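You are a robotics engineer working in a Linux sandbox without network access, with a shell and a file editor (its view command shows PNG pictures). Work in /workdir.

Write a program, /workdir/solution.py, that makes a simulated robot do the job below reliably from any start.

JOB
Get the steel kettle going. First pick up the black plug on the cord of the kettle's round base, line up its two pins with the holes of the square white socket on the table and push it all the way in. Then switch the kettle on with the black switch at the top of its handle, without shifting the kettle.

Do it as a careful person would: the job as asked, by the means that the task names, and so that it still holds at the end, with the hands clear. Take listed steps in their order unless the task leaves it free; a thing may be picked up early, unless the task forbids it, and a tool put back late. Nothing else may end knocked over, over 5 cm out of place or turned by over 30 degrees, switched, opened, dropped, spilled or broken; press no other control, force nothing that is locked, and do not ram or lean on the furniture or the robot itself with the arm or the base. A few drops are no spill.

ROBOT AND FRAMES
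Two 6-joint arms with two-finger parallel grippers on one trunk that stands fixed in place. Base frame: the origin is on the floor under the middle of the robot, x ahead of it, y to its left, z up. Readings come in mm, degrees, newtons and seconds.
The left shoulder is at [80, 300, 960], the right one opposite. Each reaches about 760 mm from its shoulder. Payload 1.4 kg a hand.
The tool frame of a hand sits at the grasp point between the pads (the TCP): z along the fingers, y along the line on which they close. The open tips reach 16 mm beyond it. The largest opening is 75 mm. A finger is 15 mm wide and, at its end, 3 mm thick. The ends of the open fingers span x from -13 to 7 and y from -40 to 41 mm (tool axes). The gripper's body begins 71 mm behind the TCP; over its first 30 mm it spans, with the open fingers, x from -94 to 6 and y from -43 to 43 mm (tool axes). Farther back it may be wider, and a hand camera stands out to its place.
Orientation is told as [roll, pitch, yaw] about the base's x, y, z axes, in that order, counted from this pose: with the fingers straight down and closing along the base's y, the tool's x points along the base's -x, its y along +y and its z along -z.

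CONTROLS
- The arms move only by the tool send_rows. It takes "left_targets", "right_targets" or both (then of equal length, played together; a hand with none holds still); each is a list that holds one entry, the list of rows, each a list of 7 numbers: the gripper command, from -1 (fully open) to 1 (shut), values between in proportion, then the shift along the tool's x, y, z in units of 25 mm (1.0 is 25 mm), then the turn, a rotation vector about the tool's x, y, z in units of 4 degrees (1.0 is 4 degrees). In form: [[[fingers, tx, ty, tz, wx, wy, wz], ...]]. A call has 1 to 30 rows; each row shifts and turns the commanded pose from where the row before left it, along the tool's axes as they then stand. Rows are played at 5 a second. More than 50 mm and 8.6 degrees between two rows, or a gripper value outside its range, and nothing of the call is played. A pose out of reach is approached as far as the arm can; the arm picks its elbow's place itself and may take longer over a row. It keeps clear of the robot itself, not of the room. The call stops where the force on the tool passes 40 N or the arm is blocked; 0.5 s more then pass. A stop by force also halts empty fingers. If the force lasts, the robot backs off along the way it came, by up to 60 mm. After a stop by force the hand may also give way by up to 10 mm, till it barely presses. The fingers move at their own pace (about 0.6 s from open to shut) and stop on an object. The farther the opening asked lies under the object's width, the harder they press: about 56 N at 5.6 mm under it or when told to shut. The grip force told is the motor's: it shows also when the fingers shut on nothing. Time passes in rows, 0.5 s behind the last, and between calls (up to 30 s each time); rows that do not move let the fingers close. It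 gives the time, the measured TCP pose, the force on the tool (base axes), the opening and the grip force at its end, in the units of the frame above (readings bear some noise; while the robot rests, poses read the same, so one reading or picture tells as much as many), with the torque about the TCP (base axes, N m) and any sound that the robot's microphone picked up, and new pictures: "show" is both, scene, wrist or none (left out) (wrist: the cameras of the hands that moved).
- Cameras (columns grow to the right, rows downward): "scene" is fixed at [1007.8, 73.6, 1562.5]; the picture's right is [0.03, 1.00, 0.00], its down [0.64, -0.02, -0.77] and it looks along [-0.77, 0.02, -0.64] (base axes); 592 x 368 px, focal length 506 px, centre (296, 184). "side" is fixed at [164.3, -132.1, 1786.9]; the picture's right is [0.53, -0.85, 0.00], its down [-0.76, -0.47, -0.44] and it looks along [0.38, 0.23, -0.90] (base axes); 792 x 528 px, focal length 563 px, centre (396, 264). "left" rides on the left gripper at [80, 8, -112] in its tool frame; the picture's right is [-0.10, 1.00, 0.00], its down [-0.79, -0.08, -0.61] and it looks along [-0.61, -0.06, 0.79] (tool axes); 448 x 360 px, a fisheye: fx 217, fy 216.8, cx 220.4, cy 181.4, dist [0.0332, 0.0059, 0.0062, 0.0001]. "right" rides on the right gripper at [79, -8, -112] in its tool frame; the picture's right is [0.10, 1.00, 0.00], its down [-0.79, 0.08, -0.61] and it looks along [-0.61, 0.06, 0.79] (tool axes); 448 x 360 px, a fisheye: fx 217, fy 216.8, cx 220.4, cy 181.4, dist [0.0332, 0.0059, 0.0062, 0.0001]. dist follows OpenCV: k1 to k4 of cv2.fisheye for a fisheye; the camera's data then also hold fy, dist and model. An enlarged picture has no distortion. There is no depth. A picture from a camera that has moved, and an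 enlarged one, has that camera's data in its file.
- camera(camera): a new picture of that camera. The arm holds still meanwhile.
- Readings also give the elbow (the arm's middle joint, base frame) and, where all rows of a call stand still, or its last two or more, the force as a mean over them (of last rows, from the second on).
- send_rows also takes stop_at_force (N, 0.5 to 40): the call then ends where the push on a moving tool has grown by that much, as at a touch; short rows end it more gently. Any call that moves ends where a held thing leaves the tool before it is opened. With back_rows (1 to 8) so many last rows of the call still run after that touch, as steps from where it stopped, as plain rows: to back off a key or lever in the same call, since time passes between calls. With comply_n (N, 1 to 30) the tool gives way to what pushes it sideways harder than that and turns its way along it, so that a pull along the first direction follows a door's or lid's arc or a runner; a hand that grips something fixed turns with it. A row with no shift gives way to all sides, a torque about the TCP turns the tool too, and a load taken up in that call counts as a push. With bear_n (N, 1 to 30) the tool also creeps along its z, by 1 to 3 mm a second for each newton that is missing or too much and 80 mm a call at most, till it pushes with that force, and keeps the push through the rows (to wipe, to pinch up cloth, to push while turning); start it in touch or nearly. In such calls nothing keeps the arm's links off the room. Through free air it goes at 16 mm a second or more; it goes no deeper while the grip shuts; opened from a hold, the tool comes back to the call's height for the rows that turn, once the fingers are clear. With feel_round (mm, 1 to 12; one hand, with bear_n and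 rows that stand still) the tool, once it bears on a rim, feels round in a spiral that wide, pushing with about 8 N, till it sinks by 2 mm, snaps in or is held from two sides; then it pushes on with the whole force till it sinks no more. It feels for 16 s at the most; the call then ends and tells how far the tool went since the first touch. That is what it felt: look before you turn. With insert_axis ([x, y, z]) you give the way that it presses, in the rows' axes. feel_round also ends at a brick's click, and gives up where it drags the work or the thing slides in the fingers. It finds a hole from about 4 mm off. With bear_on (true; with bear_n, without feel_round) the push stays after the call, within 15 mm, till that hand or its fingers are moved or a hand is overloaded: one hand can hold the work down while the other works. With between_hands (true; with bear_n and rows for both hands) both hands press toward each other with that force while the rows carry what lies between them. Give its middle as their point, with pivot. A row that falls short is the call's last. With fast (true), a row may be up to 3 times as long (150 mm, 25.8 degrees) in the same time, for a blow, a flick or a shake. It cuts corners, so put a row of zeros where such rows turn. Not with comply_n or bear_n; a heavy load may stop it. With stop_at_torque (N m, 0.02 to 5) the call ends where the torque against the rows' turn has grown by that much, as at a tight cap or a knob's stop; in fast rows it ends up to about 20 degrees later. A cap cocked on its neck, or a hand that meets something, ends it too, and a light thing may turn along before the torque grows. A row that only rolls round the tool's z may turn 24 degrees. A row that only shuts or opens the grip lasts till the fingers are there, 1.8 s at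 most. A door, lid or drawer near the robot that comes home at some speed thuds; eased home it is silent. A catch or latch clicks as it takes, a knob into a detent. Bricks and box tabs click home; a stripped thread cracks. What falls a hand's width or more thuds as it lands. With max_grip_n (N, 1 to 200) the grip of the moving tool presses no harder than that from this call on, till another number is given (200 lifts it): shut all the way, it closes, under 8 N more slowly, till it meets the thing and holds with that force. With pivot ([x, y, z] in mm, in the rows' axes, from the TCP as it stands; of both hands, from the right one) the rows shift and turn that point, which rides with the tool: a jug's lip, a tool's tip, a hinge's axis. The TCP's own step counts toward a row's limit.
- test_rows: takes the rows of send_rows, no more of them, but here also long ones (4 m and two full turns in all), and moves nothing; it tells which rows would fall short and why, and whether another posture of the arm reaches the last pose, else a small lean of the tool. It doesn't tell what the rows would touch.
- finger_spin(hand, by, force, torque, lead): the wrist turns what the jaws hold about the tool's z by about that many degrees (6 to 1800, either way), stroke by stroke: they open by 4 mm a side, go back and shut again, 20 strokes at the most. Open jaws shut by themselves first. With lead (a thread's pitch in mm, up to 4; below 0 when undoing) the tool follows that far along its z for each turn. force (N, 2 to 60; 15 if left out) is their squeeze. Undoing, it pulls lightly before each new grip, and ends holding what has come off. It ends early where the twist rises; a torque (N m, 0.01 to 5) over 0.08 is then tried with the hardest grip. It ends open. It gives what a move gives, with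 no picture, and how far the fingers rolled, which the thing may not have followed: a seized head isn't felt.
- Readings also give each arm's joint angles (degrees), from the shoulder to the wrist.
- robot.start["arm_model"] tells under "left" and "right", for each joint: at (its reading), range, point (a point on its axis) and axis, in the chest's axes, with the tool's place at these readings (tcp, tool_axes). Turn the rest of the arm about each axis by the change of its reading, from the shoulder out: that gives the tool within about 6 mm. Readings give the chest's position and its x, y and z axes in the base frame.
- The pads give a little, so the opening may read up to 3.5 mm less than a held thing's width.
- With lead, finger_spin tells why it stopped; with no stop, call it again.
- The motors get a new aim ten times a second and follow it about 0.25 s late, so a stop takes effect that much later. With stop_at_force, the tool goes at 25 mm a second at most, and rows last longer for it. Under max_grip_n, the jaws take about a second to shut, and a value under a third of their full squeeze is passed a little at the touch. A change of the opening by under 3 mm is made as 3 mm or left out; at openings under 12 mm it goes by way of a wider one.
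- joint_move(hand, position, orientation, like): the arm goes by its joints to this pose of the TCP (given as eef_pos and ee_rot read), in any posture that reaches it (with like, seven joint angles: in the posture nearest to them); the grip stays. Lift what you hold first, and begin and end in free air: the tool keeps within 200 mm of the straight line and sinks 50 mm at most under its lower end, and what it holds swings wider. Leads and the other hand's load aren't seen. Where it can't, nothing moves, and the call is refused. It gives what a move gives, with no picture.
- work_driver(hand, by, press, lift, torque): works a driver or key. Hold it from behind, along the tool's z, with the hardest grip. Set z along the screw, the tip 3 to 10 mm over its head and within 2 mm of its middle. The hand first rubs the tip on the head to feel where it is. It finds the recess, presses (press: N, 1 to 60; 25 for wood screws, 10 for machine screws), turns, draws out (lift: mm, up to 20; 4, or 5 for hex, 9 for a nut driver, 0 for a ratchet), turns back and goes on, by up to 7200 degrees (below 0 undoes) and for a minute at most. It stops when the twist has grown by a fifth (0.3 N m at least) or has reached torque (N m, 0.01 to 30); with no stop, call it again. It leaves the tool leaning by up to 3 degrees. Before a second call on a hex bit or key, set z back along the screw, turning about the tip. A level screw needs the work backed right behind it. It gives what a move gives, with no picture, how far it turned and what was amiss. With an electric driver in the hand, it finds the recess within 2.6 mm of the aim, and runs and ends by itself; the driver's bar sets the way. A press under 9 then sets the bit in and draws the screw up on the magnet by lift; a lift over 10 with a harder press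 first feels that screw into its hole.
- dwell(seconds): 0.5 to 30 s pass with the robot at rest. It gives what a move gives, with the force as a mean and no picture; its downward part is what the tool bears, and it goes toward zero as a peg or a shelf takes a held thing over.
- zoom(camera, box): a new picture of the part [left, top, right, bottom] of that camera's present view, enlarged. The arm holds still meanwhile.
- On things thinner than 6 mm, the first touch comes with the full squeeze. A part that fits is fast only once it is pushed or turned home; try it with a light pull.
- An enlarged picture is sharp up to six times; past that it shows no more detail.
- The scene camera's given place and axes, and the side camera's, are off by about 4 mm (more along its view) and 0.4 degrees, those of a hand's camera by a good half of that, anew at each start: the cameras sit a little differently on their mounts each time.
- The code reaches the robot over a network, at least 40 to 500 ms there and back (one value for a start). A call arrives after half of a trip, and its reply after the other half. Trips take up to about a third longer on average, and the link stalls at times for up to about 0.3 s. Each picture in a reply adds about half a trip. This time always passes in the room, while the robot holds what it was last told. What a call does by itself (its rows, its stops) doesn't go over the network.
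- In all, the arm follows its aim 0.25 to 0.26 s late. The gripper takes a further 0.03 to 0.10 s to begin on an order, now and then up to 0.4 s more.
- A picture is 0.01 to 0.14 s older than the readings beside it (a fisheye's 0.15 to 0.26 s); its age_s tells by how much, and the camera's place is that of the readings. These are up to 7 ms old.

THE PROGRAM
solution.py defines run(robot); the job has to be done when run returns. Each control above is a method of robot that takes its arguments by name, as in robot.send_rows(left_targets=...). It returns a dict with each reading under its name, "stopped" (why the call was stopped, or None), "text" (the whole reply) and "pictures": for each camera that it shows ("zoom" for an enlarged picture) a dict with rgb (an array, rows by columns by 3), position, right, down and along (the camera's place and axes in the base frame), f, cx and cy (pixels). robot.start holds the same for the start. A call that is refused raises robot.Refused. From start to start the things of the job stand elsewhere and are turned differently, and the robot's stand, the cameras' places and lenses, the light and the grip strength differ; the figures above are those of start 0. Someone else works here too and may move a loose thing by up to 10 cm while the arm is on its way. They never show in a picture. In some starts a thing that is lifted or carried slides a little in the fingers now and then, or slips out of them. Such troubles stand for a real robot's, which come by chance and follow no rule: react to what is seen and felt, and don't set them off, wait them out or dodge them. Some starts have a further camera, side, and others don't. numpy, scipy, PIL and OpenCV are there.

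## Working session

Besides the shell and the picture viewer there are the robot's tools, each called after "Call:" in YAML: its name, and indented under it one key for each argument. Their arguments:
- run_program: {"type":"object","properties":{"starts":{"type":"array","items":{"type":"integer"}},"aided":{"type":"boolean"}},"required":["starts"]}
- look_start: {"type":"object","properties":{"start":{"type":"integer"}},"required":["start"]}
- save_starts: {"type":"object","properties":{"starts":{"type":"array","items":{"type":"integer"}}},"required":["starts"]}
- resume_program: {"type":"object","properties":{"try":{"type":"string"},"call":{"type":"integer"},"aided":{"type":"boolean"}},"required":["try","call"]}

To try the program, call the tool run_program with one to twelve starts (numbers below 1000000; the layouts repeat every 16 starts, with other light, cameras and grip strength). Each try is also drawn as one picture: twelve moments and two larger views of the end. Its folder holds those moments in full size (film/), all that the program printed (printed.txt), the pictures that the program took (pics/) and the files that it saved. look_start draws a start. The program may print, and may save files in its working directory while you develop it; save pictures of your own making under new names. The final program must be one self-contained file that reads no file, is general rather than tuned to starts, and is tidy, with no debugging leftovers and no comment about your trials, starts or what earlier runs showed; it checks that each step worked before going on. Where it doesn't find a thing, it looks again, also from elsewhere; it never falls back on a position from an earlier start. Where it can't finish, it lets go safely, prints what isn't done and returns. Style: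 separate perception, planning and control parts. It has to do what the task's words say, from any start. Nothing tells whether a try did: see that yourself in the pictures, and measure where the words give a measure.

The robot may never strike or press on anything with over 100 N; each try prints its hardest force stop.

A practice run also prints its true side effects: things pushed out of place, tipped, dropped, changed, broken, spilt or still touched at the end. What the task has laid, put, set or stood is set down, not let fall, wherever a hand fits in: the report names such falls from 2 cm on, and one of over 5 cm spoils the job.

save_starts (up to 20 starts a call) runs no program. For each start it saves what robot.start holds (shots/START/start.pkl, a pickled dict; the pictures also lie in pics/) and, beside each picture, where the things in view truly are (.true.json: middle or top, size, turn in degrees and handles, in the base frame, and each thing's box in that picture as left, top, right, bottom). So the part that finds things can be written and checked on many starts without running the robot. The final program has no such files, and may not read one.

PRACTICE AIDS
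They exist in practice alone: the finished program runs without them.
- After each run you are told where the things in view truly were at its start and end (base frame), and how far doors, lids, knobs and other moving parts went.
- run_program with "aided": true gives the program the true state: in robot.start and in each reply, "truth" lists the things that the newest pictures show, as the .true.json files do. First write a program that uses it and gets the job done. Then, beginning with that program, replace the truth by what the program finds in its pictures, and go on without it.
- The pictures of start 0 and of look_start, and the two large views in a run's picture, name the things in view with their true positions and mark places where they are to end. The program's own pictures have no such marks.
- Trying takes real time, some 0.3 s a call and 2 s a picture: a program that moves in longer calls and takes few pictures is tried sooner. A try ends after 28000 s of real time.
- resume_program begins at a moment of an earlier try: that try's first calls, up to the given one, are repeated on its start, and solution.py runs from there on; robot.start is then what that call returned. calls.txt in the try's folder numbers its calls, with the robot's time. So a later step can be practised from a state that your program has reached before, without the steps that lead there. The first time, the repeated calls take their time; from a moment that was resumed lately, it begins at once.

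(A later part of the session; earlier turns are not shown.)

```bash
cd /workdir/dev && cat src/22_socket.py src/24_calib.py src/26_kettle.py src/28_plug.py
```

```text
# ---- The socket. Its frame: origin between the holes, x through them, z up.

SOCKET_HEIGHT = 37.2
SOCKET_PARTS = [rounded_box((42, 42, 5), 3, (0, 0, -5.2)), rounded_box((44, 44, 14), 3, (0, 0, -23.2))]
SOCKET_RING = circle(24.8, 60)
PIN_OFFSET = 9.5
HOLES = np.array([[PIN_OFFSET, 0, 0], [-PIN_OFFSET, 0, 0]])


def white_patches(view, places):
    """Those of the places where the view shows a white patch of about the socket's size, best first."""
    white = cv2.GaussianBlur(view.rgb.min(2).astype(np.float32), (0, 0), 1)
    places = places[view.shows(view.project(places), 8)]
    inner, outer = (sample(white, view.project(places[:, None] + circle(r, 16))) for r in (24, 85))
    scores = np.percentile(inner, 15, axis=1) - np.percentile(outer, 40, axis=1)
    return [places[i] for i in best_apart(places, scores, 70, 4) if scores[i] > 50]


def find_holes(view, size):
    """Dark spots about size pixels wide that lie on plain white: their middles and widths."""
    grey = view.grey(0.7)
    white = view.rgb.min(2).astype(np.float32)
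    reach = int(2 * size) | 1
    ground = cv2.morphologyEx(grey, cv2.MORPH_CLOSE, np.ones((reach + 2, reach + 2)))
    labels, _ = ndimage.label((grey < 0.7 * ground) & (ground > 110))
    pad, spots = int(0.4 * size) + 4, []
    for number, (rows, columns) in enumerate(ndimage.find_objects(labels), 1):
        top, left = max(rows.start - pad, 0), max(columns.start - pad, 0)
        window = np.s_[top:rows.stop + pad, left:columns.stop + pad]
        spot = labels[window] == number
        if not 0.08 * size ** 2 < spot.sum() < 3 * size ** 2:
            continue
        distance = ndimage.distance_transform_edt(~spot)
        rim = (distance > pad - 2) & (distance <= pad)
        level = np.median(grey[window][rim])
        if grey[window][rim].min() < 0.8 * level or np.median(white[window][rim]) < 0.85 * level:
            continue
        y, x = ndimage.center_of_mass(np.clip(0.9 * level - grey[window], 1e-6, None) * (distance < 2.5))
        spots.append((left + x + 0.5, top + y + 0.5, np.sqrt(spot.sum() * 4 / np.pi)))
    return np.array(spots).reshape(-1, 3)


def hole_pairs(view, size):
    """Pairs of like spots that stand as far apart as a socket's holes."""
    for a, b in itertools.combinations(find_holes(view, size), 2):
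        if 0.7 < a[2] / b[2] < 1.43 and 1.8 < np.linalg.norm(a[:2] - b[:2]) / a[2] < 7:
            yield np.array([a[:2], b[:2]])


def fit_socket(view, T, reaches, holes=None, hidden=()):
    """Fit the socket's outline, ring and holes, searching within reaches (mm) in turn.

    hidden lists convex picture polygons to leave out. Returns the pose and the share of edges found.
    """
    grey, first = view.grey(1.0), T
    scale = view.scale(T[:3, 3])
    share = 0.0
    for reach in np.maximum(np.array(reaches) * scale, 2.5):
        points, normals, _ = outline(view, T, SOCKET_PARTS, 2 * scale)
        ring = view.project(apply(T, SOCKET_RING))
        along = np.roll(ring, -1, 0) - np.roll(ring, 1, 0)
        on_ring = np.arange(len(points) + len(ring)) >= len(points)
        points = np.r_[points, SOCKET_RING]
        normals = np.r_[normals, unit(np.c_[along[:, 1], -along[:, 0]])]
        pixels = view.project(apply(T, points))
        offsets, values = profiles(grey, pixels, normals, reach)
        line = 12 * ndimage.gaussian_filter1d(values, 2, axis=1, order=2, mode="nearest")
        offset, strength = peaks(offsets, np.where(on_ring[:, None], line, -np.gradient(values, axis=1)))
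        seen = view.shows(pixels, 3)
        for polygon in hidden:
            seen &= outside_hull(polygon, pixels) > reach + 2
        good = seen & (strength > 4)
        if good.sum() < 30:
            return first, 0.0
        points, normals, found = points[good], normals[good], (pixels + offset[:, None] * normals)[good]

        def residuals(S):
            r = ((view.project(apply(S, points)) - found) * normals).sum(1)
            if holes is None:
                return r
            return np.r_[r, np.tile((view.project(apply(S, HOLES)) - holes).ravel(), 8)]

        T = adjust(T, residuals, reach / 5, lambda S: motion_vector(inverse(first) @ S) / (20, 20, 20, 4, 4, 4))
        share = np.sum(np.abs(residuals(T)[:len(points)]) < 0.8) / seen.sum()
    return T, share


def measure_socket(view, guess, yaw_known=True):
    """The socket's pose as this view has it, from a guess some centimetres off; None if it isn't seen."""
    for holes in hole_pairs(view, 5.5 * view.scale(guess[:3, 3])):
        ends = view.on_level(holes, guess[2, 3])
        if (ends[0] - ends[1]) @ guess[:3, 0] < 0:
            holes, ends = holes[::-1], ends[::-1]
        nearer = 2 * PIN_OFFSET / np.linalg.norm(ends[0] - ends[1])
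        middle = view.position + (ends.mean(0) - view.position) * nearer
        T = pose(turn(heading(ends[0] - ends[1]) * UP), middle)
        if not 0.5 < nearer < 2 or (yaw_known and angle_between(T[:3, 0], guess[:3, 0]) > 25):
            continue
        T, share = fit_socket(view, T, (12, 8, 4, 2, 1, 1), holes)
        if share > 0.6 and angle_between(T[:3, 2], UP) < 15:
            return T
    return None


class Calibration:
    """Joint offsets and the hand camera's seat, learned from sightings of the socket.

    The socket stands still and level, so all sightings have to agree on one level pose.
    """

    OFFSET_SPREAD = np.array([0.5, 3, 3, 4, 1.5, 1.5])
    SEAT_SPREAD = np.array([2.5, 2.5, 2.5, 0.3, 0.3, 0.3])
    JOINT_PLAY = np.array([0.13, 0.1, 0.15, 0.18, 0.15, 0.15])

    def __init__(self, kinematics, mount):
        self.kinematics, self.read_mount, self.mount = kinematics, mount, mount
        self.offsets = np.zeros(6)
        self.sightings = []
        self.socket = None

    def true_joints(self, joints):
        return joints + self.offsets

    def read_joints(self, posture):
        return posture - self.offsets

    def camera(self, joints):
        return self.kinematics.tool(self.true_joints(joints)) @ self.mount

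    def add(self, view, socket):
        """Take in the socket's pose as one view has it, and solve again."""
        seen = inverse(view.pose) @ socket
        J = self.kinematics.jacobian(self.true_joints(view.joints), socket[:3, 3])
        J[:3] = np.radians(J[:3])
        far = np.linalg.norm(seen[:3, 3]) / 200
        noise = np.diag([0.3 * far] * 3 + [0.06 * far] * 3) ** 2 + J @ np.diag(self.JOINT_PLAY ** 2) @ J.T
        self.sightings.append((view.joints, seen, np.linalg.inv(np.linalg.cholesky(noise))))
        first = socket if self.socket is None else self.socket
        joints, seen, whiten = (np.array(column) for column in zip(*self.sightings))

        def unpack(x):
            return (x[:6] * self.OFFSET_SPREAD, self.read_mount @ motion(x[6:12] * self.SEAT_SPREAD),
                    pose(turn((heading(first[:3, 0]) + x[15]) * UP), first[:3, 3] + x[12:15]))

        def residuals(x):
            offsets, mount, level = unpack(x)
            each = self.kinematics.tool(joints + offsets) @ mount @ seen
            misfit = np.c_[each[:, :3, 3] - level[:3, 3], turn_vector(each[:, :3, :3] @ level[:3, :3].T)]
            return np.r_[np.einsum("nij,nj->ni", whiten, misfit).ravel(), x[:12]]

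        self.offsets, self.mount, self.socket = unpack(least_squares(residuals, np.zeros(16)).x)


# ---- The kettle. Its frame: origin on the table under its axis, x toward the handle, z up.

KETTLE_HEIGHT = 210.0
KETTLE_PROFILE = ([0, 20, 90, 140, 170, 190, 210], [81, 78, 77, 70, 61, 52, 52])  # heights, radii
LID_HEIGHT, LID_RADIUS = 204.0, 47.0
SWITCH_MARK = np.array([99.5, 0, 209])  # the white I/O sign
SWITCH_TRAVEL = 6.5
PILOT_LAMP = np.array([62.0, 0, 205])


def lid_scores(view, places):
    """How much the view looks like a dark lid in a steel ring over each place on the table."""
    scale = view.scale(np.median(places, axis=0) + LID_HEIGHT * UP)
    edges = Edges(view, max(scale, 1), faint=0.25)
    edges.field = ndimage.gaussian_filter(edges.field, 2.5 * scale)
    ring = view.project(places[:, None] + circle(LID_RADIUS, 24, LID_HEIGHT))
    along = unit(np.roll(ring, -1, 1) - np.roll(ring, 1, 1))
    roundness = edges.support(ring, along[..., ::-1] * (1, -1)).mean(1)
    grey = view.grey(0.8) + 15
    steel = np.median(sample(ndimage.maximum_filter(grey, int(6 * scale) | 1), ring), axis=1)
    lid = np.percentile(sample(grey, view.project(places[:, None] + circle(28, 12, LID_HEIGHT))), 80, axis=1)
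    return roundness * np.clip(steel / lid - 1, 0, 1)


def find_mark(view, places):
    """The pixel of the switch's white sign, looked for at these places; None if none of them shows it."""
    grey = view.grey(0.7) + 15
    inner, outer = (sample(grey, view.project(places[:, None] + pattern))
                    for pattern in (level_grid(2, 1), circle(6.5, 20)))
    scores = inner.mean(1) / np.percentile(outer, 85, axis=1) * view.shows(view.project(places), 8)
    best = scores.argmax()
    if scores[best] < 1.25 or np.median(outer[best]) > 135:
        return None
    pixels = view.project(places[best] + level_grid(5, 0.25))
    weights = np.maximum(sample(grey, pixels) - (inner[best].mean() + np.median(outer[best])) / 2, 0)
    return weights @ pixels / weights.sum()


def triangulate(sightings):
    """The point nearest to the rays of (view, pixel) pairs, and how far the farthest ray passes it."""
    across = [np.eye(3) - np.outer(view.rays(pixel), view.rays(pixel)) for view, pixel in sightings]
    origins = [view.position for view, _ in sightings]
    point = np.linalg.solve(sum(across), sum(A @ o for A, o in zip(across, origins)))
    return point, max(np.linalg.norm(A @ (point - o)) for A, o in zip(across, origins))


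def lamp_is_lit(view, kettle):
    """Whether the handle shows a bright spot with a red glow round it."""
    rgb = cv2.GaussianBlur(view.rgb.astype(np.float32), (0, 0), 1)
    colours = sample(rgb, view.project(apply(kettle, PILOT_LAMP + level_grid(11, 0.5))))
    bright = colours[:, 0] > 215
    red = colours[:, 0] > 1.25 * colours[:, 1:].max(1) + 12
    return bright.sum() > 40 and red.sum() > 15


# ---- The plug. Its frame: origin in the body's middle, x along the pins' line, pins down, cord toward -y.

PLUG_HALF = np.array([18.0, 20.0, 12.0])
PIN_LENGTH = 19.0
PIN_TIPS = HOLES - (PLUG_HALF[2] + PIN_LENGTH) * UP
PLUG_BODY = rounded_box(PLUG_HALF, 6.3)
PLUG_SLEEVE = np.r_[circle(5.4, 16, -20), circle(5.4, 16, -34)][:, [0, 2, 1]] + 2.4 * UP


def silhouette_scores(edges, T, shifts):
    """How well the plug's silhouette lies on edges, for the pose T moved by each of the shifts."""
    view = edges.view
    points, normals, _ = outline(view, T, [PLUG_BODY, PLUG_SLEEVE], 3 * view.scale(T[:3, 3]))
    return edges.support(view.project(apply(T, points) + shifts[:, None]), normals).mean(1)


def blackness(view, places):
    """1 where the view is dark and hardly tinted round a place, falling to 0 where it isn't."""
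    tones = sample(view.tones(2), view.project(places[:, None] + circle(8, 8)))
    bright, tint = np.median(tones[..., 0], axis=1), np.linalg.norm(np.median(tones[..., 1:], axis=1), axis=1)
    return np.clip((190 - bright) / 40, 0, 1) * np.clip((0.6 - tint / bright) / 0.2, 0, 1)


class PlugFitter:
    """Fits the plug's silhouette in one enlarged view.

    Only sharp edges count: grain, shadows and highlights are soft.
    """

    def __init__(self, view, near):
        self.view, self.scale = view, view.scale(near)
        self.tones = view.tones(max(0.22 * self.scale, 0.8))
        self.random = np.random.default_rng(0)

    def strips(self, T, reach):
        """Across each outline point: the offsets (mm), how edge-like each is, and the point's shift with the pose."""
        view, scale = self.view, self.scale
        points, normals, _ = outline(view, T, [PLUG_BODY, PLUG_SLEEVE], 1.6 * scale)
        pixels = view.project(apply(T, points))
        along = normals[:, ::-1] * (scale, -scale)
        rows = [profiles(self.tones, pixels + t * along, normals, reach * scale) for t in np.linspace(-1.5, 1.5, 5)]
        values = np.mean([row[1] for row in rows], axis=0)
        slope = 2 * scale * np.gradient(values, axis=1)
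        slope -= ndimage.median_filter(slope, (1, int(5 * scale) | 1, 1), mode="mirror")
        steps = np.linalg.norm(slope, axis=-1) / values[..., :1].mean(1)
        strongest = ndimage.maximum_filter1d(steps, int(3 * scale) | 1, axis=1)
        edginess = steps ** 2 / (strongest ** 2 + 0.04 ** 2) * view.shows(pixels, 3)[:, None]
        moves = [((view.project(apply(T @ motion(0.01 * e), points)) - pixels) * normals).sum(1) for e in np.eye(6)]
        return rows[0][0] / scale, edginess, np.array(moves) / (0.01 * scale)

    def fit(self, guess, spread):
        """The best pose within about spread (shift, turn) of a guess, and the share of its outline on edges."""
        spread = np.array(spread, float)
        mean, shape = np.zeros(6), np.diag(spread ** 2)
        for reach, blurs in ((7, (0.9, 0.8, 0.7, 0.5)), (3, (0.5, 0.35, 0.25)), (2, (0.15, 0.1, 0.1))):
            centre = mean
            offsets, edginess, moves = self.strips(guess @ motion(centre), reach)
            step = offsets[1] - offsets[0]
            for blur in blurs:
                table = ndimage.gaussian_filter1d(ndimage.maximum_filter1d(edginess, int(blur / step) | 1), blur / step)
                table[:, [0, -1]] = 0
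                trials = self.random.multivariate_normal(mean, shape, 800)
                at = np.clip(np.rint(((trials - centre) @ moves - offsets[0]) / step), 0, len(offsets) - 1).astype(int)
                scores = table[np.arange(len(table)), at].mean(1) - 0.002 * ((trials / spread) ** 2).sum(1)
                best = trials[np.argsort(-scores)[:30]]
                mean, shape = best.mean(0), 1.5 * np.cov(best.T)
        T = guess @ motion(mean)
        offsets, edginess, _ = self.strips(T, 2)
        return T, edginess[:, np.abs(offsets) < 0.4].max(1).mean() - 0.002 * ((mean / spread) ** 2).sum()
```

```bash
cd /workdir/dev && cat src/40_plan.py src/60_control.py
```

```text
# ======================================================================================
# Planning
# ======================================================================================

SHELF = (np.array([30.0, 0, 819]), np.array([124.0, 425, 33]))  # the trunk's shelf: middle, half size
GAZE = turn([25, 0, 0]) @ UP  # a line of sight of the hand camera that passes the fingers
FINGER_TIP = 16.0  # how far the tips reach beyond the TCP


def ball_row(a, b, radius, count):
    return np.c_[np.linspace(a, b, count), np.full(count, radius)]


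def hand_balls(opening):
    """Balls (x, y, z, radius in the tool frame) round the gripper's body, camera and upper fingers."""
    balls = [ball_row((-44, 0, -110), (-44, 0, -190), 35, 4), ball_row((0, 0, -127), (65, 0, -127), 15, 4),
             [(88, 0, -124, 27), (-92, 0, -100, 24)]]
    for side in (-1, 1):
        y = side * opening / 2
        balls += [ball_row((-90, 28 * side, -80), (-5, 28 * side, -80), 20, 4),
                  ball_row((-88, y + 22 * side, -60), (-2, y + 22 * side, -60), 18, 5),
                  ball_row((-45, y + 9 * side, -36), (-2, y + 9 * side, -36), 14, 3)]
    return np.concatenate(balls)


def finger_balls(opening):
    """Balls round the fingers' ends."""
    balls = []
    for side in (-1, 1):
        y = side * opening / 2
        balls += [(-3, y + 2 * side, 9, 7), (-12, y + 3 * side, -2, 8), (1, y + 3 * side, -2, 8),
                  (-22, y + 6 * side, -17, 11), (-2, y + 6 * side, -17, 11)]
    return np.array(balls, float)


def box_distance(points, middle, half):
    beyond = np.abs(points - middle) - half
    return np.linalg.norm(np.maximum(beyond, 0), axis=-1) + np.minimum(beyond.max(-1), 0)


def straight(kinematics, start, goal, margin=0.0):
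    """Postures along the straight way between two tool poses, or None if it leaves the reach."""
    step = motion_vector(inverse(start) @ goal)
    count = int(max(np.linalg.norm(step[:3]) / 15, np.linalg.norm(step[3:]) / 5)) + 1
    postures = [kinematics.joints(start @ motion(step * k / count), margin) for k in range(1, count + 1)]
    return None if any(q is None for q in postures) else np.array(postures)


class Obstacles:
    """What the arm has to keep off: the trunk's shelf, the idle hand, the socket and the kettle."""

    def __init__(self, idle_hand):
        self.boxes = [SHELF, (np.array(idle_hand) + (-10, 0, 190), np.array([110.0, 85, 210]))]
        self.socket = self.kettle = None

    def distance(self, points):
        gaps = [box_distance(points, *box) for box in self.boxes]
        if self.socket is not None:
            gaps.append(box_distance(apply(inverse(self.socket), points), (0, 0, -19), (44, 44, 19)))
        if self.kettle is not None:
            gaps.append(self.kettle_distance(points))
        return np.min(gaps, axis=0)

    def kettle_distance(self, points):
        local = apply(inverse(self.kettle), points)
        out = np.hypot(local[..., 0], local[..., 1]) - np.interp(local[..., 2], *KETTLE_PROFILE)
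        over = local[..., 2] - KETTLE_HEIGHT
        body = np.where(over > 0, np.hypot(np.maximum(out, 0), over), 0.95 * out)
        return np.min([body, box_distance(local, (90, 0, 128), (44, 17, 83)),
                       box_distance(local, (-68, 0, 178), (23, 16, 22))], axis=0)


class Planner:
    """Collision checks and joint-space paths for one arm. Postures here are true joint angles."""

    def __init__(self, kinematics, obstacles):
        self.kinematics, self.obstacles = kinematics, obstacles
        self.floor = -np.inf  # free moves stay above this height, clear of things that aren't modelled
        _, shoulder, elbow, hinge = kinematics.points[:4]
        wrist = kinematics.home_wrist
        self.link_balls = {
            1: ball_row((shoulder + elbow) / 2, elbow, 42, 4),
            2: ball_row(elbow + 60 * UP, hinge, 42, 7),
            3: np.r_[ball_row(hinge, hinge + (45, 0, -25), 44, 2), ball_row(wrist, wrist + (72, 0, 0), 42, 3)]}

    def gaps(self, postures, opening, floor):
        """For each posture the least gap of the arm and hand, and that of the fingers' ends."""
        links = self.kinematics.links(np.atleast_2d(postures))
        tool = links[-1] @ self.kinematics.home_tool

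        def gap(frames, balls):
            middles = np.einsum("nij,bj->nbi", frames[:, :3, :3], balls[:, :3]) + frames[:, None, :3, 3]
            return (np.minimum(self.obstacles.distance(middles), middles[..., 2] - floor) - balls[:, 3]).min(1)

        arm = [gap(links[i], balls) for i, balls in self.link_balls.items()]
        return np.min(arm + [gap(tool, hand_balls(opening))], axis=0), gap(tool, finger_balls(opening))

    def clearance(self, postures, opening=75):
        return np.minimum(*self.gaps(postures, opening, self.floor))

    def passable(self, a, b, opening, gap):
        """Whether the straight joint move keeps the gap; near its ends it need only be as clear as they are."""
        count = int(np.abs(b - a).max() / 1.5) + 3
        clear = self.clearance(np.linspace(a, b, count), opening)
        steps = np.arange(count)
        return np.all(clear >= np.minimum(gap, np.minimum(clear[0] + steps, clear[-1] + steps[::-1]) - 2))

    def raised(self, q):
        """Postures above a posture, some of them leaned further to stay within reach."""
        T = self.kinematics.tool(q)
        outward = unit((T[:3, 3] - self.kinematics.points[0]) * (1, 1, 0))
        for height, (back, lean) in itertools.product((50, 120, 200, 290), ((0, 0), (0, 25), (70, 0))):
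            R = turn(lean * np.cross(outward, UP)) @ T[:3, :3]
            above = self.kinematics.joints(pose(R, T[:3, 3] + height * UP - back * outward), JOINT_MARGIN)
            if above is not None:
                yield above

    def path(self, start, goal, opening=75, gap=30):
        """The shortest clear chain of postures from start to goal, or None."""
        if self.passable(start, goal, opening, gap):
            return [start, goal]
        extra = [p for t in (0, 0.33, 0.67, 1) for p in self.raised(start + t * (goal - start))]
        nodes = [start, goal] + [p for p in extra if self.clearance(p, opening)[0] > gap]
        queue, done = [(0.0, [0])], set()
        while queue:
            queue.sort(key=lambda entry: entry[0] + self.effort(nodes[entry[1][-1]], goal))
            cost, chain = queue.pop(0)
            last = chain[-1]
            if last in done or (last and not self.passable(nodes[chain[-2]], nodes[last], opening, gap)):
                continue
            if last == 1:
                return [nodes[i] for i in chain]
            done.add(last)
            queue += [(cost + self.effort(nodes[last], nodes[i]) + 5, chain + [i])
                      for i in range(len(nodes)) if i not in done]
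        return None

    def viewpoint(self, mount, point, distance, swing, lean, sideways=0):
        """A clear posture whose camera sees a point past the fingers, or None.

        swing turns the hand away from the arm's own direction to the point.
        """
        yaw = heading(point - self.kinematics.points[0]) + swing
        R = hand_pose(point, yaw, lean, sideways)[:3, :3]
        camera = point - distance * R @ mount[:3, :3] @ GAZE
        q = self.kinematics.joints(pose(R, camera - R @ mount[:3, 3]), JOINT_MARGIN)
        if q is None or self.clearance(q)[0] < 25:
            return None
        sight = np.linspace(point + 40 * unit(camera - point), camera, 20)
        return q if self.obstacles.distance(sight).min() > 12 else None

    @staticmethod
    def effort(a, b):
        return np.linalg.norm((b - a) * (1.5, 1.5, 1, 0.6, 0.6, 0.4))


# ======================================================================================
# Control
# ======================================================================================

JOINT_MARGIN = 9.0  # degrees kept from the joint limits, more than the readings can be off
JOINT_FRICTION = np.array([0.1, 0.6, 0.2, 0.2, 0.3, 0.22])  # how far a moving joint trails its aim
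JOINT_STIFFNESS = np.array([80.0, 80, 80, 10, 10, 10])  # N m per radian
MOST_SAG = np.array([3.0, 3, 3, 8, 8, 3])  # an aim makes up for no more than this
ROW_UNITS = np.array([25.0, 25, 25, 4, 4, 4])
WIDE_OPEN = 75.0


class Failure(Exception):
    """A step of the job could not be done."""


class Arm:
    """One arm. Its joints hang on springs: aim is the posture, as read, that the motors are told to hold."""

    def __init__(self, robot, side):
        self.robot, self.side = robot, side
        self.kinematics = Kinematics(robot.start, side)
        self.read(robot.start)
        self.aim = self.joints.copy()
        self.sag = np.zeros(6)  # how far steady loads keep the joints from their aims
        self.way = np.zeros(6)  # the way each joint last moved, from -1 to 1
        self.grip = -1.0
        self.lens = View(robot.start["pictures"][side])
        self.read_mount = inverse(self.kinematics.tool(self.joints)) @ self.lens.pose
        self.calibration = Calibration(self.kinematics, self.read_mount)

    def read(self, reply):
        R = Rotation.from_euler("xyz", reply[self.side + "_ee_rot"], degrees=True).as_matrix()
        solved = self.kinematics.joints(pose(R @ FINGERS_DOWN, reply[self.side + "_eef_pos"]), -5)
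        coarse = np.delete(reply[self.side + "_joint angles"], 2)
        self.joints = coarse if solved is None or np.abs(solved - coarse).max() > 1 else solved
        self.opening = reply[self.side + "_opening"]
        self.force = np.array(reply[self.side + "_force"])
        self.heard = reply.get("heard", "")

    @property
    def posture(self):
        """The true joint angles, as far as they are known."""
        return self.calibration.true_joints(self.joints)

    @property
    def tool(self):
        return self.kinematics.tool(self.posture)

    # ---- Moving

    def play(self, aims):
        """Send a row for each aim, and more where a step is long. A stop by the robot is a Failure."""
        chain = [self.aim]
        for aim in np.clip(aims, self.kinematics.limits[:, 0] + 1, self.kinematics.limits[:, 1] - 1):
            step = motion_vector(inverse(self.kinematics.tool(chain[-1])) @ self.kinematics.tool(aim))
            count = int(max(np.linalg.norm(step[:3]) / 35, np.linalg.norm(step[3:]) / 6.5)) + 1
            chain += list(np.linspace(chain[-1], aim, count + 1)[1:])
        for first in range(0, len(chain) - 1, 30):
            part = np.array(chain[first:first + 31])
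            tools = self.kinematics.tool(part)
            rows = [[self.grip, *(motion_vector(inverse(a) @ b) / ROW_UNITS).tolist()] for a, b in zip(tools, tools[1:])]
            reply = self.robot.send_rows(**{self.side + "_targets": [rows]})
            self.read(reply)
            self.aim = part[-1]
            if reply["stopped"] or "out of reach" in reply["text"]:
                self.aim, self.sag, self.way = self.joints.copy(), np.zeros(6), np.zeros(6)
                raise Failure(reply["stopped"] or "a pose was out of reach")

    def follow(self, postures, speed=120, learn=1.0):
        """Go through true postures at about speed mm/s, aiming past them by the sag and the friction.

        learn is the share of the remaining miss that is then put down to sag.
        """
        corners = self.calibration.read_joints(np.array([self.posture, *postures]))
        dense = np.concatenate([np.linspace(a, b, 25) for a, b in zip(corners, corners[1:])])
        tools = self.kinematics.tool(dense)
        turns = Rotation.from_matrix(tools[:, :3, :3])
        steps = np.maximum(np.linalg.norm(np.diff(tools[:, :3, 3], axis=0), axis=1),
                           5 * np.degrees((turns[:-1].inv() * turns[1:]).magnitude()))
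        run = np.r_[0, np.cumsum(steps + 1e-9)]
        count = int(np.ceil(run[-1] / (speed / 5))) + 2
        pace = np.minimum(1, np.minimum(np.arange(count) + 1, count - np.arange(count)) / 3)
        marks = np.r_[0, np.cumsum(pace)] / pace.sum() * run[-1]
        rows = np.array([np.interp(marks, run, joint) for joint in dense.T]).T
        aims = []
        for before, joints in zip(rows, rows[1:]):
            self.way = np.clip(self.way + (joints - before) / 0.12, -1, 1)
            aims.append(joints + self.sag + self.way * JOINT_FRICTION)
        self.play(aims)
        self.sag = np.clip(self.sag + learn * (rows[-1] - self.joints), -MOST_SAG, MOST_SAG)

    def move(self, T, speed=50, learn=1.0):
        """Go straight to a tool pose."""
        postures = straight(self.kinematics, self.tool, T)
        if postures is None:
            raise Failure("a straight move is out of reach")
        self.follow(postures, speed, learn)

    def settle(self, T, tolerance=1.0, tries=5):
        """Close in on a nearby tool pose; returns the distance that is left."""
        for _ in range(tries):
            off = motion_vector(inverse(self.tool) @ T)
            if np.linalg.norm(off[:3]) < tolerance and np.linalg.norm(off[3:]) < tolerance:
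                break
            self.move(T, 30, learn=0.5)
        return np.linalg.norm(T[:3, 3] - self.tool[:3, 3])

    def strain(self, force, point):
        """How far the aims must lie past the joints for the tool to push with a force at a point."""
        torques = self.kinematics.jacobian(self.posture, point)[:3].T @ force / 1000
        return np.degrees(torques / JOINT_STIFFNESS)

    def set_opening(self, opening):
        self.grip = 1 - 2 * opening / WIDE_OPEN
        self.play([self.aim] * 3)

    # ---- Looking

    def place(self, view):
        """Give a hand camera's view its calibrated pose."""
        solved = self.kinematics.joints(view.pose @ inverse(self.read_mount), -5)
        view.joints = self.joints if solved is None else solved
        view.pose = self.calibration.camera(view.joints)
        return view

    def picture(self):
        return self.place(View(self.robot.camera(camera=self.side)["pictures"][self.side]))

    def close_up(self, point, radius):
        """An enlarged view of a ball round a point."""
        camera = self.calibration.camera(self.joints)
        middle = np.clip(self.lens.project(point, camera), 0, self.lens.size)
        half = max(self.lens.focal[0] * np.arctan2(radius, np.linalg.norm(point - camera[:3, 3])), 12)
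        box = [int(v) for v in np.r_[np.maximum(middle - half, 0), np.minimum(middle + half + 1, self.lens.size)]]
        return self.place(View(self.robot.zoom(camera=self.side, box=box)["pictures"]["zoom"]))
```

```bash
cd /workdir/dev && cat e6.py rec.py lib.py; cat lg.sh; cat sheet.py
```

```text
def run(robot):
    truth={t['name']:t for t in robot.start['truth']}
    arm=Arm(robot,'left'); K=arm.kinematics; cal=arm.calibration
    obs=Obstacles(robot.start['right_eef_pos']); pl=Planner(K,obs)
    def go(q):
        p=None if q is None else pl.path(arm.posture,q)
        if p is None: print('no path',q); return False
        arm.follow(p[1:],150); return True
    def see(p,*a): return go(pl.viewpoint(cal.mount,p,*a))
    T=arm.tool
    arm.move(shifted(T,22*UP),40); arm.move(hand_pose(T[:3,3]+70*UP,0,12),60); arm.move(hand_pose(np.r_[T[:2,3],1020],0,25),100)
    pl.floor=965
    TAG[0]='survey'; places=level_grid(700,10)+(80,150,760); places=places[(places[:,0]>170)&(np.linalg.norm((places-K.points[0])[:,:2],axis=1)<720)]
    for a in (0,-35,-65,35,70):
        if not go(K.joints(hand_pose(K.points[0]*(1,1,0)+290*direction(a)+1030*UP,a,30))): continue
        v=arm.picture()
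        if cal.socket is None:
          for p in white_patches(v,places):
            z=arm.close_up(p,100); M=measure_socket(z,pose(position=p),False); print('cand',p,M is not None)
            if M is not None: cal.add(z,M); break
        if cal.socket is not None and a: break
    def calib(L):
        TAG[0]='calib'
        for x in L:
            G=cal.socket
            if see(G[:3,3],*x):
                v=arm.close_up(G[:3,3]-10*UP,85); M=measure_socket(v,G)
                if M is None: print('no socket',x); continue
                cal.add(v,M)
    calib([(440,0,30),(470,0,40),(450,25,30),(450,-25,30),(460,0,30,20),(460,0,30,-20)])
    S0=pose(turn(45*UP),np.r_[truth['socket']['centre'][:2],757.2])
    def EE():
        S=cal.socket if cal.socket[0,0]>0 else cal.socket@pose(turn(180*UP)); return S@inverse(S0)
    E=EE(); print('high',cal.offsets,motion_vector(inverse(S0)@E@S0)); EXTRA['high']=dict(E=E,offsets=cal.offsets,mount=cal.mount)
    K0=pose(turn(-45*UP),np.r_[S0[:2,3]+(-28.3,381.8),720]); obs.kettle=E@K0; obs.socket=cal.socket; pl.floor=cal.socket[2,3]+38
    TAG[0]='kettle'; top=apply(obs.kettle,210*UP)
    for x in ((260,0,25),(260,-35,28),(260,35,28)):
        if see(top,*x): arm.picture(); arm.close_up(top,135)
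    calib([(220,0,30),(220,0,45),(220,40,35),(220,-40,35),(220,0,35,25),(220,0,35,-25)])
    E=EE(); print('low',cal.offsets,motion_vector(inverse(S0)@E@S0)); obs.kettle=E@K0; obs.socket=cal.socket
    EXTRA.update(E=E,offsets=cal.offsets,mount=cal.mount,sightings=cal.sightings,S=E@S0,K=E@K0)
    TAG[0]='tile'
    for dx,dy in ((0,-140),(0,0),(0,140),(-140,140),(-140,0),(140,0)):
        p=obs.kettle[:3,3]+(-60+dx,-191+dy,31)
        for x in ((330,0,10),(330,0,20),(330,40,15),(400,0,20),(400,40,20),(400,0,30)):
            q=pl.viewpoint(cal.mount,p,*x)
            if q is not None and go(q): arm.close_up(p,125); EXTRA.setdefault('tiles',[]).append(p); break
    TAG[0]='plug'
    t={t['name']:t for t in robot.camera(camera='side')['truth']}.get('kettle base plug',truth['kettle base plug']); p=apply(E,t['centre'])+10*UP
    for sw in (0,45,-45):
        for x in ((220,sw,15),(240,sw,25),(300,sw,15),(380,sw,20)):
            q=pl.viewpoint(cal.mount,p,*x)
            if q is not None and go(q): arm.close_up(p,60); break
    print('sag',arm.sag)


# ---- dev recorder
import builtins, pickle, traceback, time as _time
np.set_printoptions(suppress=True,linewidth=200,precision=2)
_f=open('log.txt','w',buffering=1); REC=[]; TAG=['']
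def print(*a,**k): builtins.print(f'[{len(REC)}]',*a,**k,file=_f)
def _pack(r):
    r=dict(r); r['pictures']={c:dict(p,rgb=cv2.imencode('.png',p['rgb'])[1]) for c,p in (r.get('pictures') or {}).items()}; return r
class Recorder:
    def __init__(s,robot): s._r=robot; s.start=robot.start; s.Refused=robot.Refused
    def __getattr__(s,name):
        def call(**kw):
            who=[f.name for f in traceback.extract_stack()[-7:-1]]
            try: r=getattr(s._r,name)(**kw)
            except s.Refused as e:
                REC.append(dict(name=name,kw=kw,refused=str(e),who=who,tag=TAG[0])); print('REFUSED',name,e); raise
            REC.append(dict(name=name,kw=kw,r=_pack(r),who=who,tag=TAG[0]))
            extra=[l for l in r['text'].splitlines() if not l.startswith(('left_','right_','time_s','chest','taken')) and 'it has an f' not in l and 'joints allow' not in l]
            if r['stopped'] or extra: print('NOTE',r['stopped'],extra)
            return r
        return call
_run=run; EXTRA={}
def run(robot):
    t=_time.process_time()
    try: _run(Recorder(robot))
    except Exception: print(traceback.format_exc()); raise
    finally:
        print('cpu',_time.process_time()-t); pickle.dump(dict(start=_pack(robot.start),calls=REC,extra=EXTRA),open('rec.pkl','wb'))
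import glob
from common import *
for _f in sorted(glob.glob('/workdir/dev/src/*.py')): exec(compile(open(_f).read(),_f,'exec'))
np.set_printoptions(suppress=True,linewidth=200,precision=2)
def unpack(r): return dict(r,pictures={c:dict(p,rgb=cv2.imdecode(p['rgb'],1)) for c,p in r['pictures'].items()})
def rec(d): return pickle.load(open(glob.glob(f'/workdir/runs/{d}/rec.pkl')[0],'rb'))
def pics(R,tag=None): return [(i,c,View(p)) for i,c in enumerate(R['calls']) if 'r' in c and (tag is None or c['tag'] in tag) for p in unpack(c['r'])['pictures'].values()]
def small(im,s): return cv2.resize(im,None,fx=s,fy=s,interpolation=cv2.INTER_AREA)
def placed(R,v):
    K=Kinematics(R['start'],'left'); s=unpack(R['start']); a=Arm.__new__(Arm); a.side='left'; a.kinematics=K; a.read(s)
    rm=inverse(K.tool(a.joints))@View(s['pictures']['left']).pose
    v.joints=K.joints(v.pose@inverse(rm),-5); v.tool=K.tool(v.joints+R['extra']['offsets']); v.pose=v.tool@R['extra']['mount']; return v
def draw(v,T,parts=None,crop=None,size=400,extra=None,g=.6):
    parts=parts or [PLUG_BODY,PLUG_SLEEVE]; c=v.project(T[:3,3]); h=(crop or 45)*v.scale(T[:3,3]); k=size/(2*h)
    M=np.array([[k,0,-(c[0]-h)*k+(k-1)/2],[0,k,-(c[1]-h)*k+(k-1)/2]]); im=gam(cv2.warpAffine(v.rgb,M,(size,size),flags=cv2.INTER_CUBIC),g)
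    p=outline(v,T,parts,2*v.scale(T[:3,3]))[0]; p=np.r_[p,PIN_TIPS if extra is None else extra]
    for u in (v.project(apply(T,p))-c+h)*k: cv2.circle(im,tuple(int(x) for x in np.round((u-.5)*16)),12,(255,255,0),-1,cv2.LINE_AA,4)
    return im
def true_plug(R,i):
    for c in R['calls'][i::-1]+[dict(r=R['start'])]:
        for t in c.get('r',{}).get('truth',[]):
            if t['name']=='kettle base plug' and c['r']['pictures']: return R['extra']['E']@pose(turn(t['yaw']*UP),np.array(t['centre'])+9.7*UP)
def reg(v,G,search=True):
    "re-express view in the socket's frame"
    M=measure_socket(v,G) if search else None
    if M is None:
        best=[]
        for d in (itertools.product((-16,0,16),repeat=2) if search else [(0,0)]):
            T,sh=fit_socket(v,shifted(G,v.pose[:3,:2]@d),(12,8,8,4,4,2,1,1)); T,sh=fit_socket(v,T,(4,2,1,1,.7)); best.append((sh,T))
        sh,M=max(best,key=lambda b:b[0])
    else: sh=1
    v.pose=inverse(M)@v.pose; return M,sh
def track(R):
    s=unpack(R['start']); K=Kinematics(s,'left'); a=Arm.__new__(Arm); a.side='left'; a.kinematics=K; a.read(s); T=K.tool(a.joints); L=[]
    for i,c in enumerate(R['calls']):
        if 'left_targets' in c['kw'] and 'r' in c:
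            for row in c['kw']['left_targets'][0]: T=T@motion(np.array(row[1:])*(25,25,25,4,4,4))
            a.read(c['r'])
            if c['r']['stopped']: T=K.tool(a.joints)
            L.append((i,c['tag'],K.joints(T),a.joints.copy()))
    return K,L
def plot(series,w=900,h=200,title=''):
    im=np.full((h,w,3),255,np.uint8); A=np.concatenate(series); lo,hi=A.min(),A.max()+1e-9
    for s,col in zip(series,((255,0,0),(0,0,255),(0,160,0),(0,0,0),(200,0,200))):
        p=np.c_[np.linspace(8,w-8,len(s)),h-8-(np.array(s)-lo)/(hi-lo)*(h-26)].astype(np.int32); cv2.polylines(im,[p],False,col,1,cv2.LINE_AA)
        for q in p: cv2.circle(im,tuple(map(int,q)),2,col,-1)
    cv2.putText(im,f'{title} {lo:.2f}..{hi:.2f}',(4,12),0,.4,(0,0,0)); im[-1]=0; im[:,-1]=0; return im
def runs(pat): return [(d.split('/')[-1],rec(d.split('/')[-1])) for d in sorted(glob.glob('/workdir/runs/'+pat))]
def zooms(R,*tags): return [placed(R,v) for i,c,v in pics(R,tags) if c['name']=='zoom' and c['kw']['camera']=='left']
#!/bin/bash
for d in /workdir/runs/$1*; do echo "== $d"; sed -n "/${2:-grasp}/,\$p" $d/log.txt | sed "s/TRUE kettle base plug//; s/  */ /g" | cut -c1-${3:-330}; done
import sys
from lib import *
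R=rec(sys.argv[1]); tags=sys.argv[2].split(',') if len(sys.argv)>2 and sys.argv[2]!='all' else None; w=int(sys.argv[3]) if len(sys.argv)>3 else 260
P=pics(R,tags)
if len(sys.argv)>4: P=[p for p in P if int(sys.argv[4])<=p[0]<=int(sys.argv[5])]
save('a.png',tile([label(gam(cv2.resize(v.rgb,(w,int(w*v.size[1]/v.size[0])),interpolation=cv2.INTER_AREA)[:w],.75),f"{i} {c['tag']}") for i,c,v in P][:40],1600//w))
```

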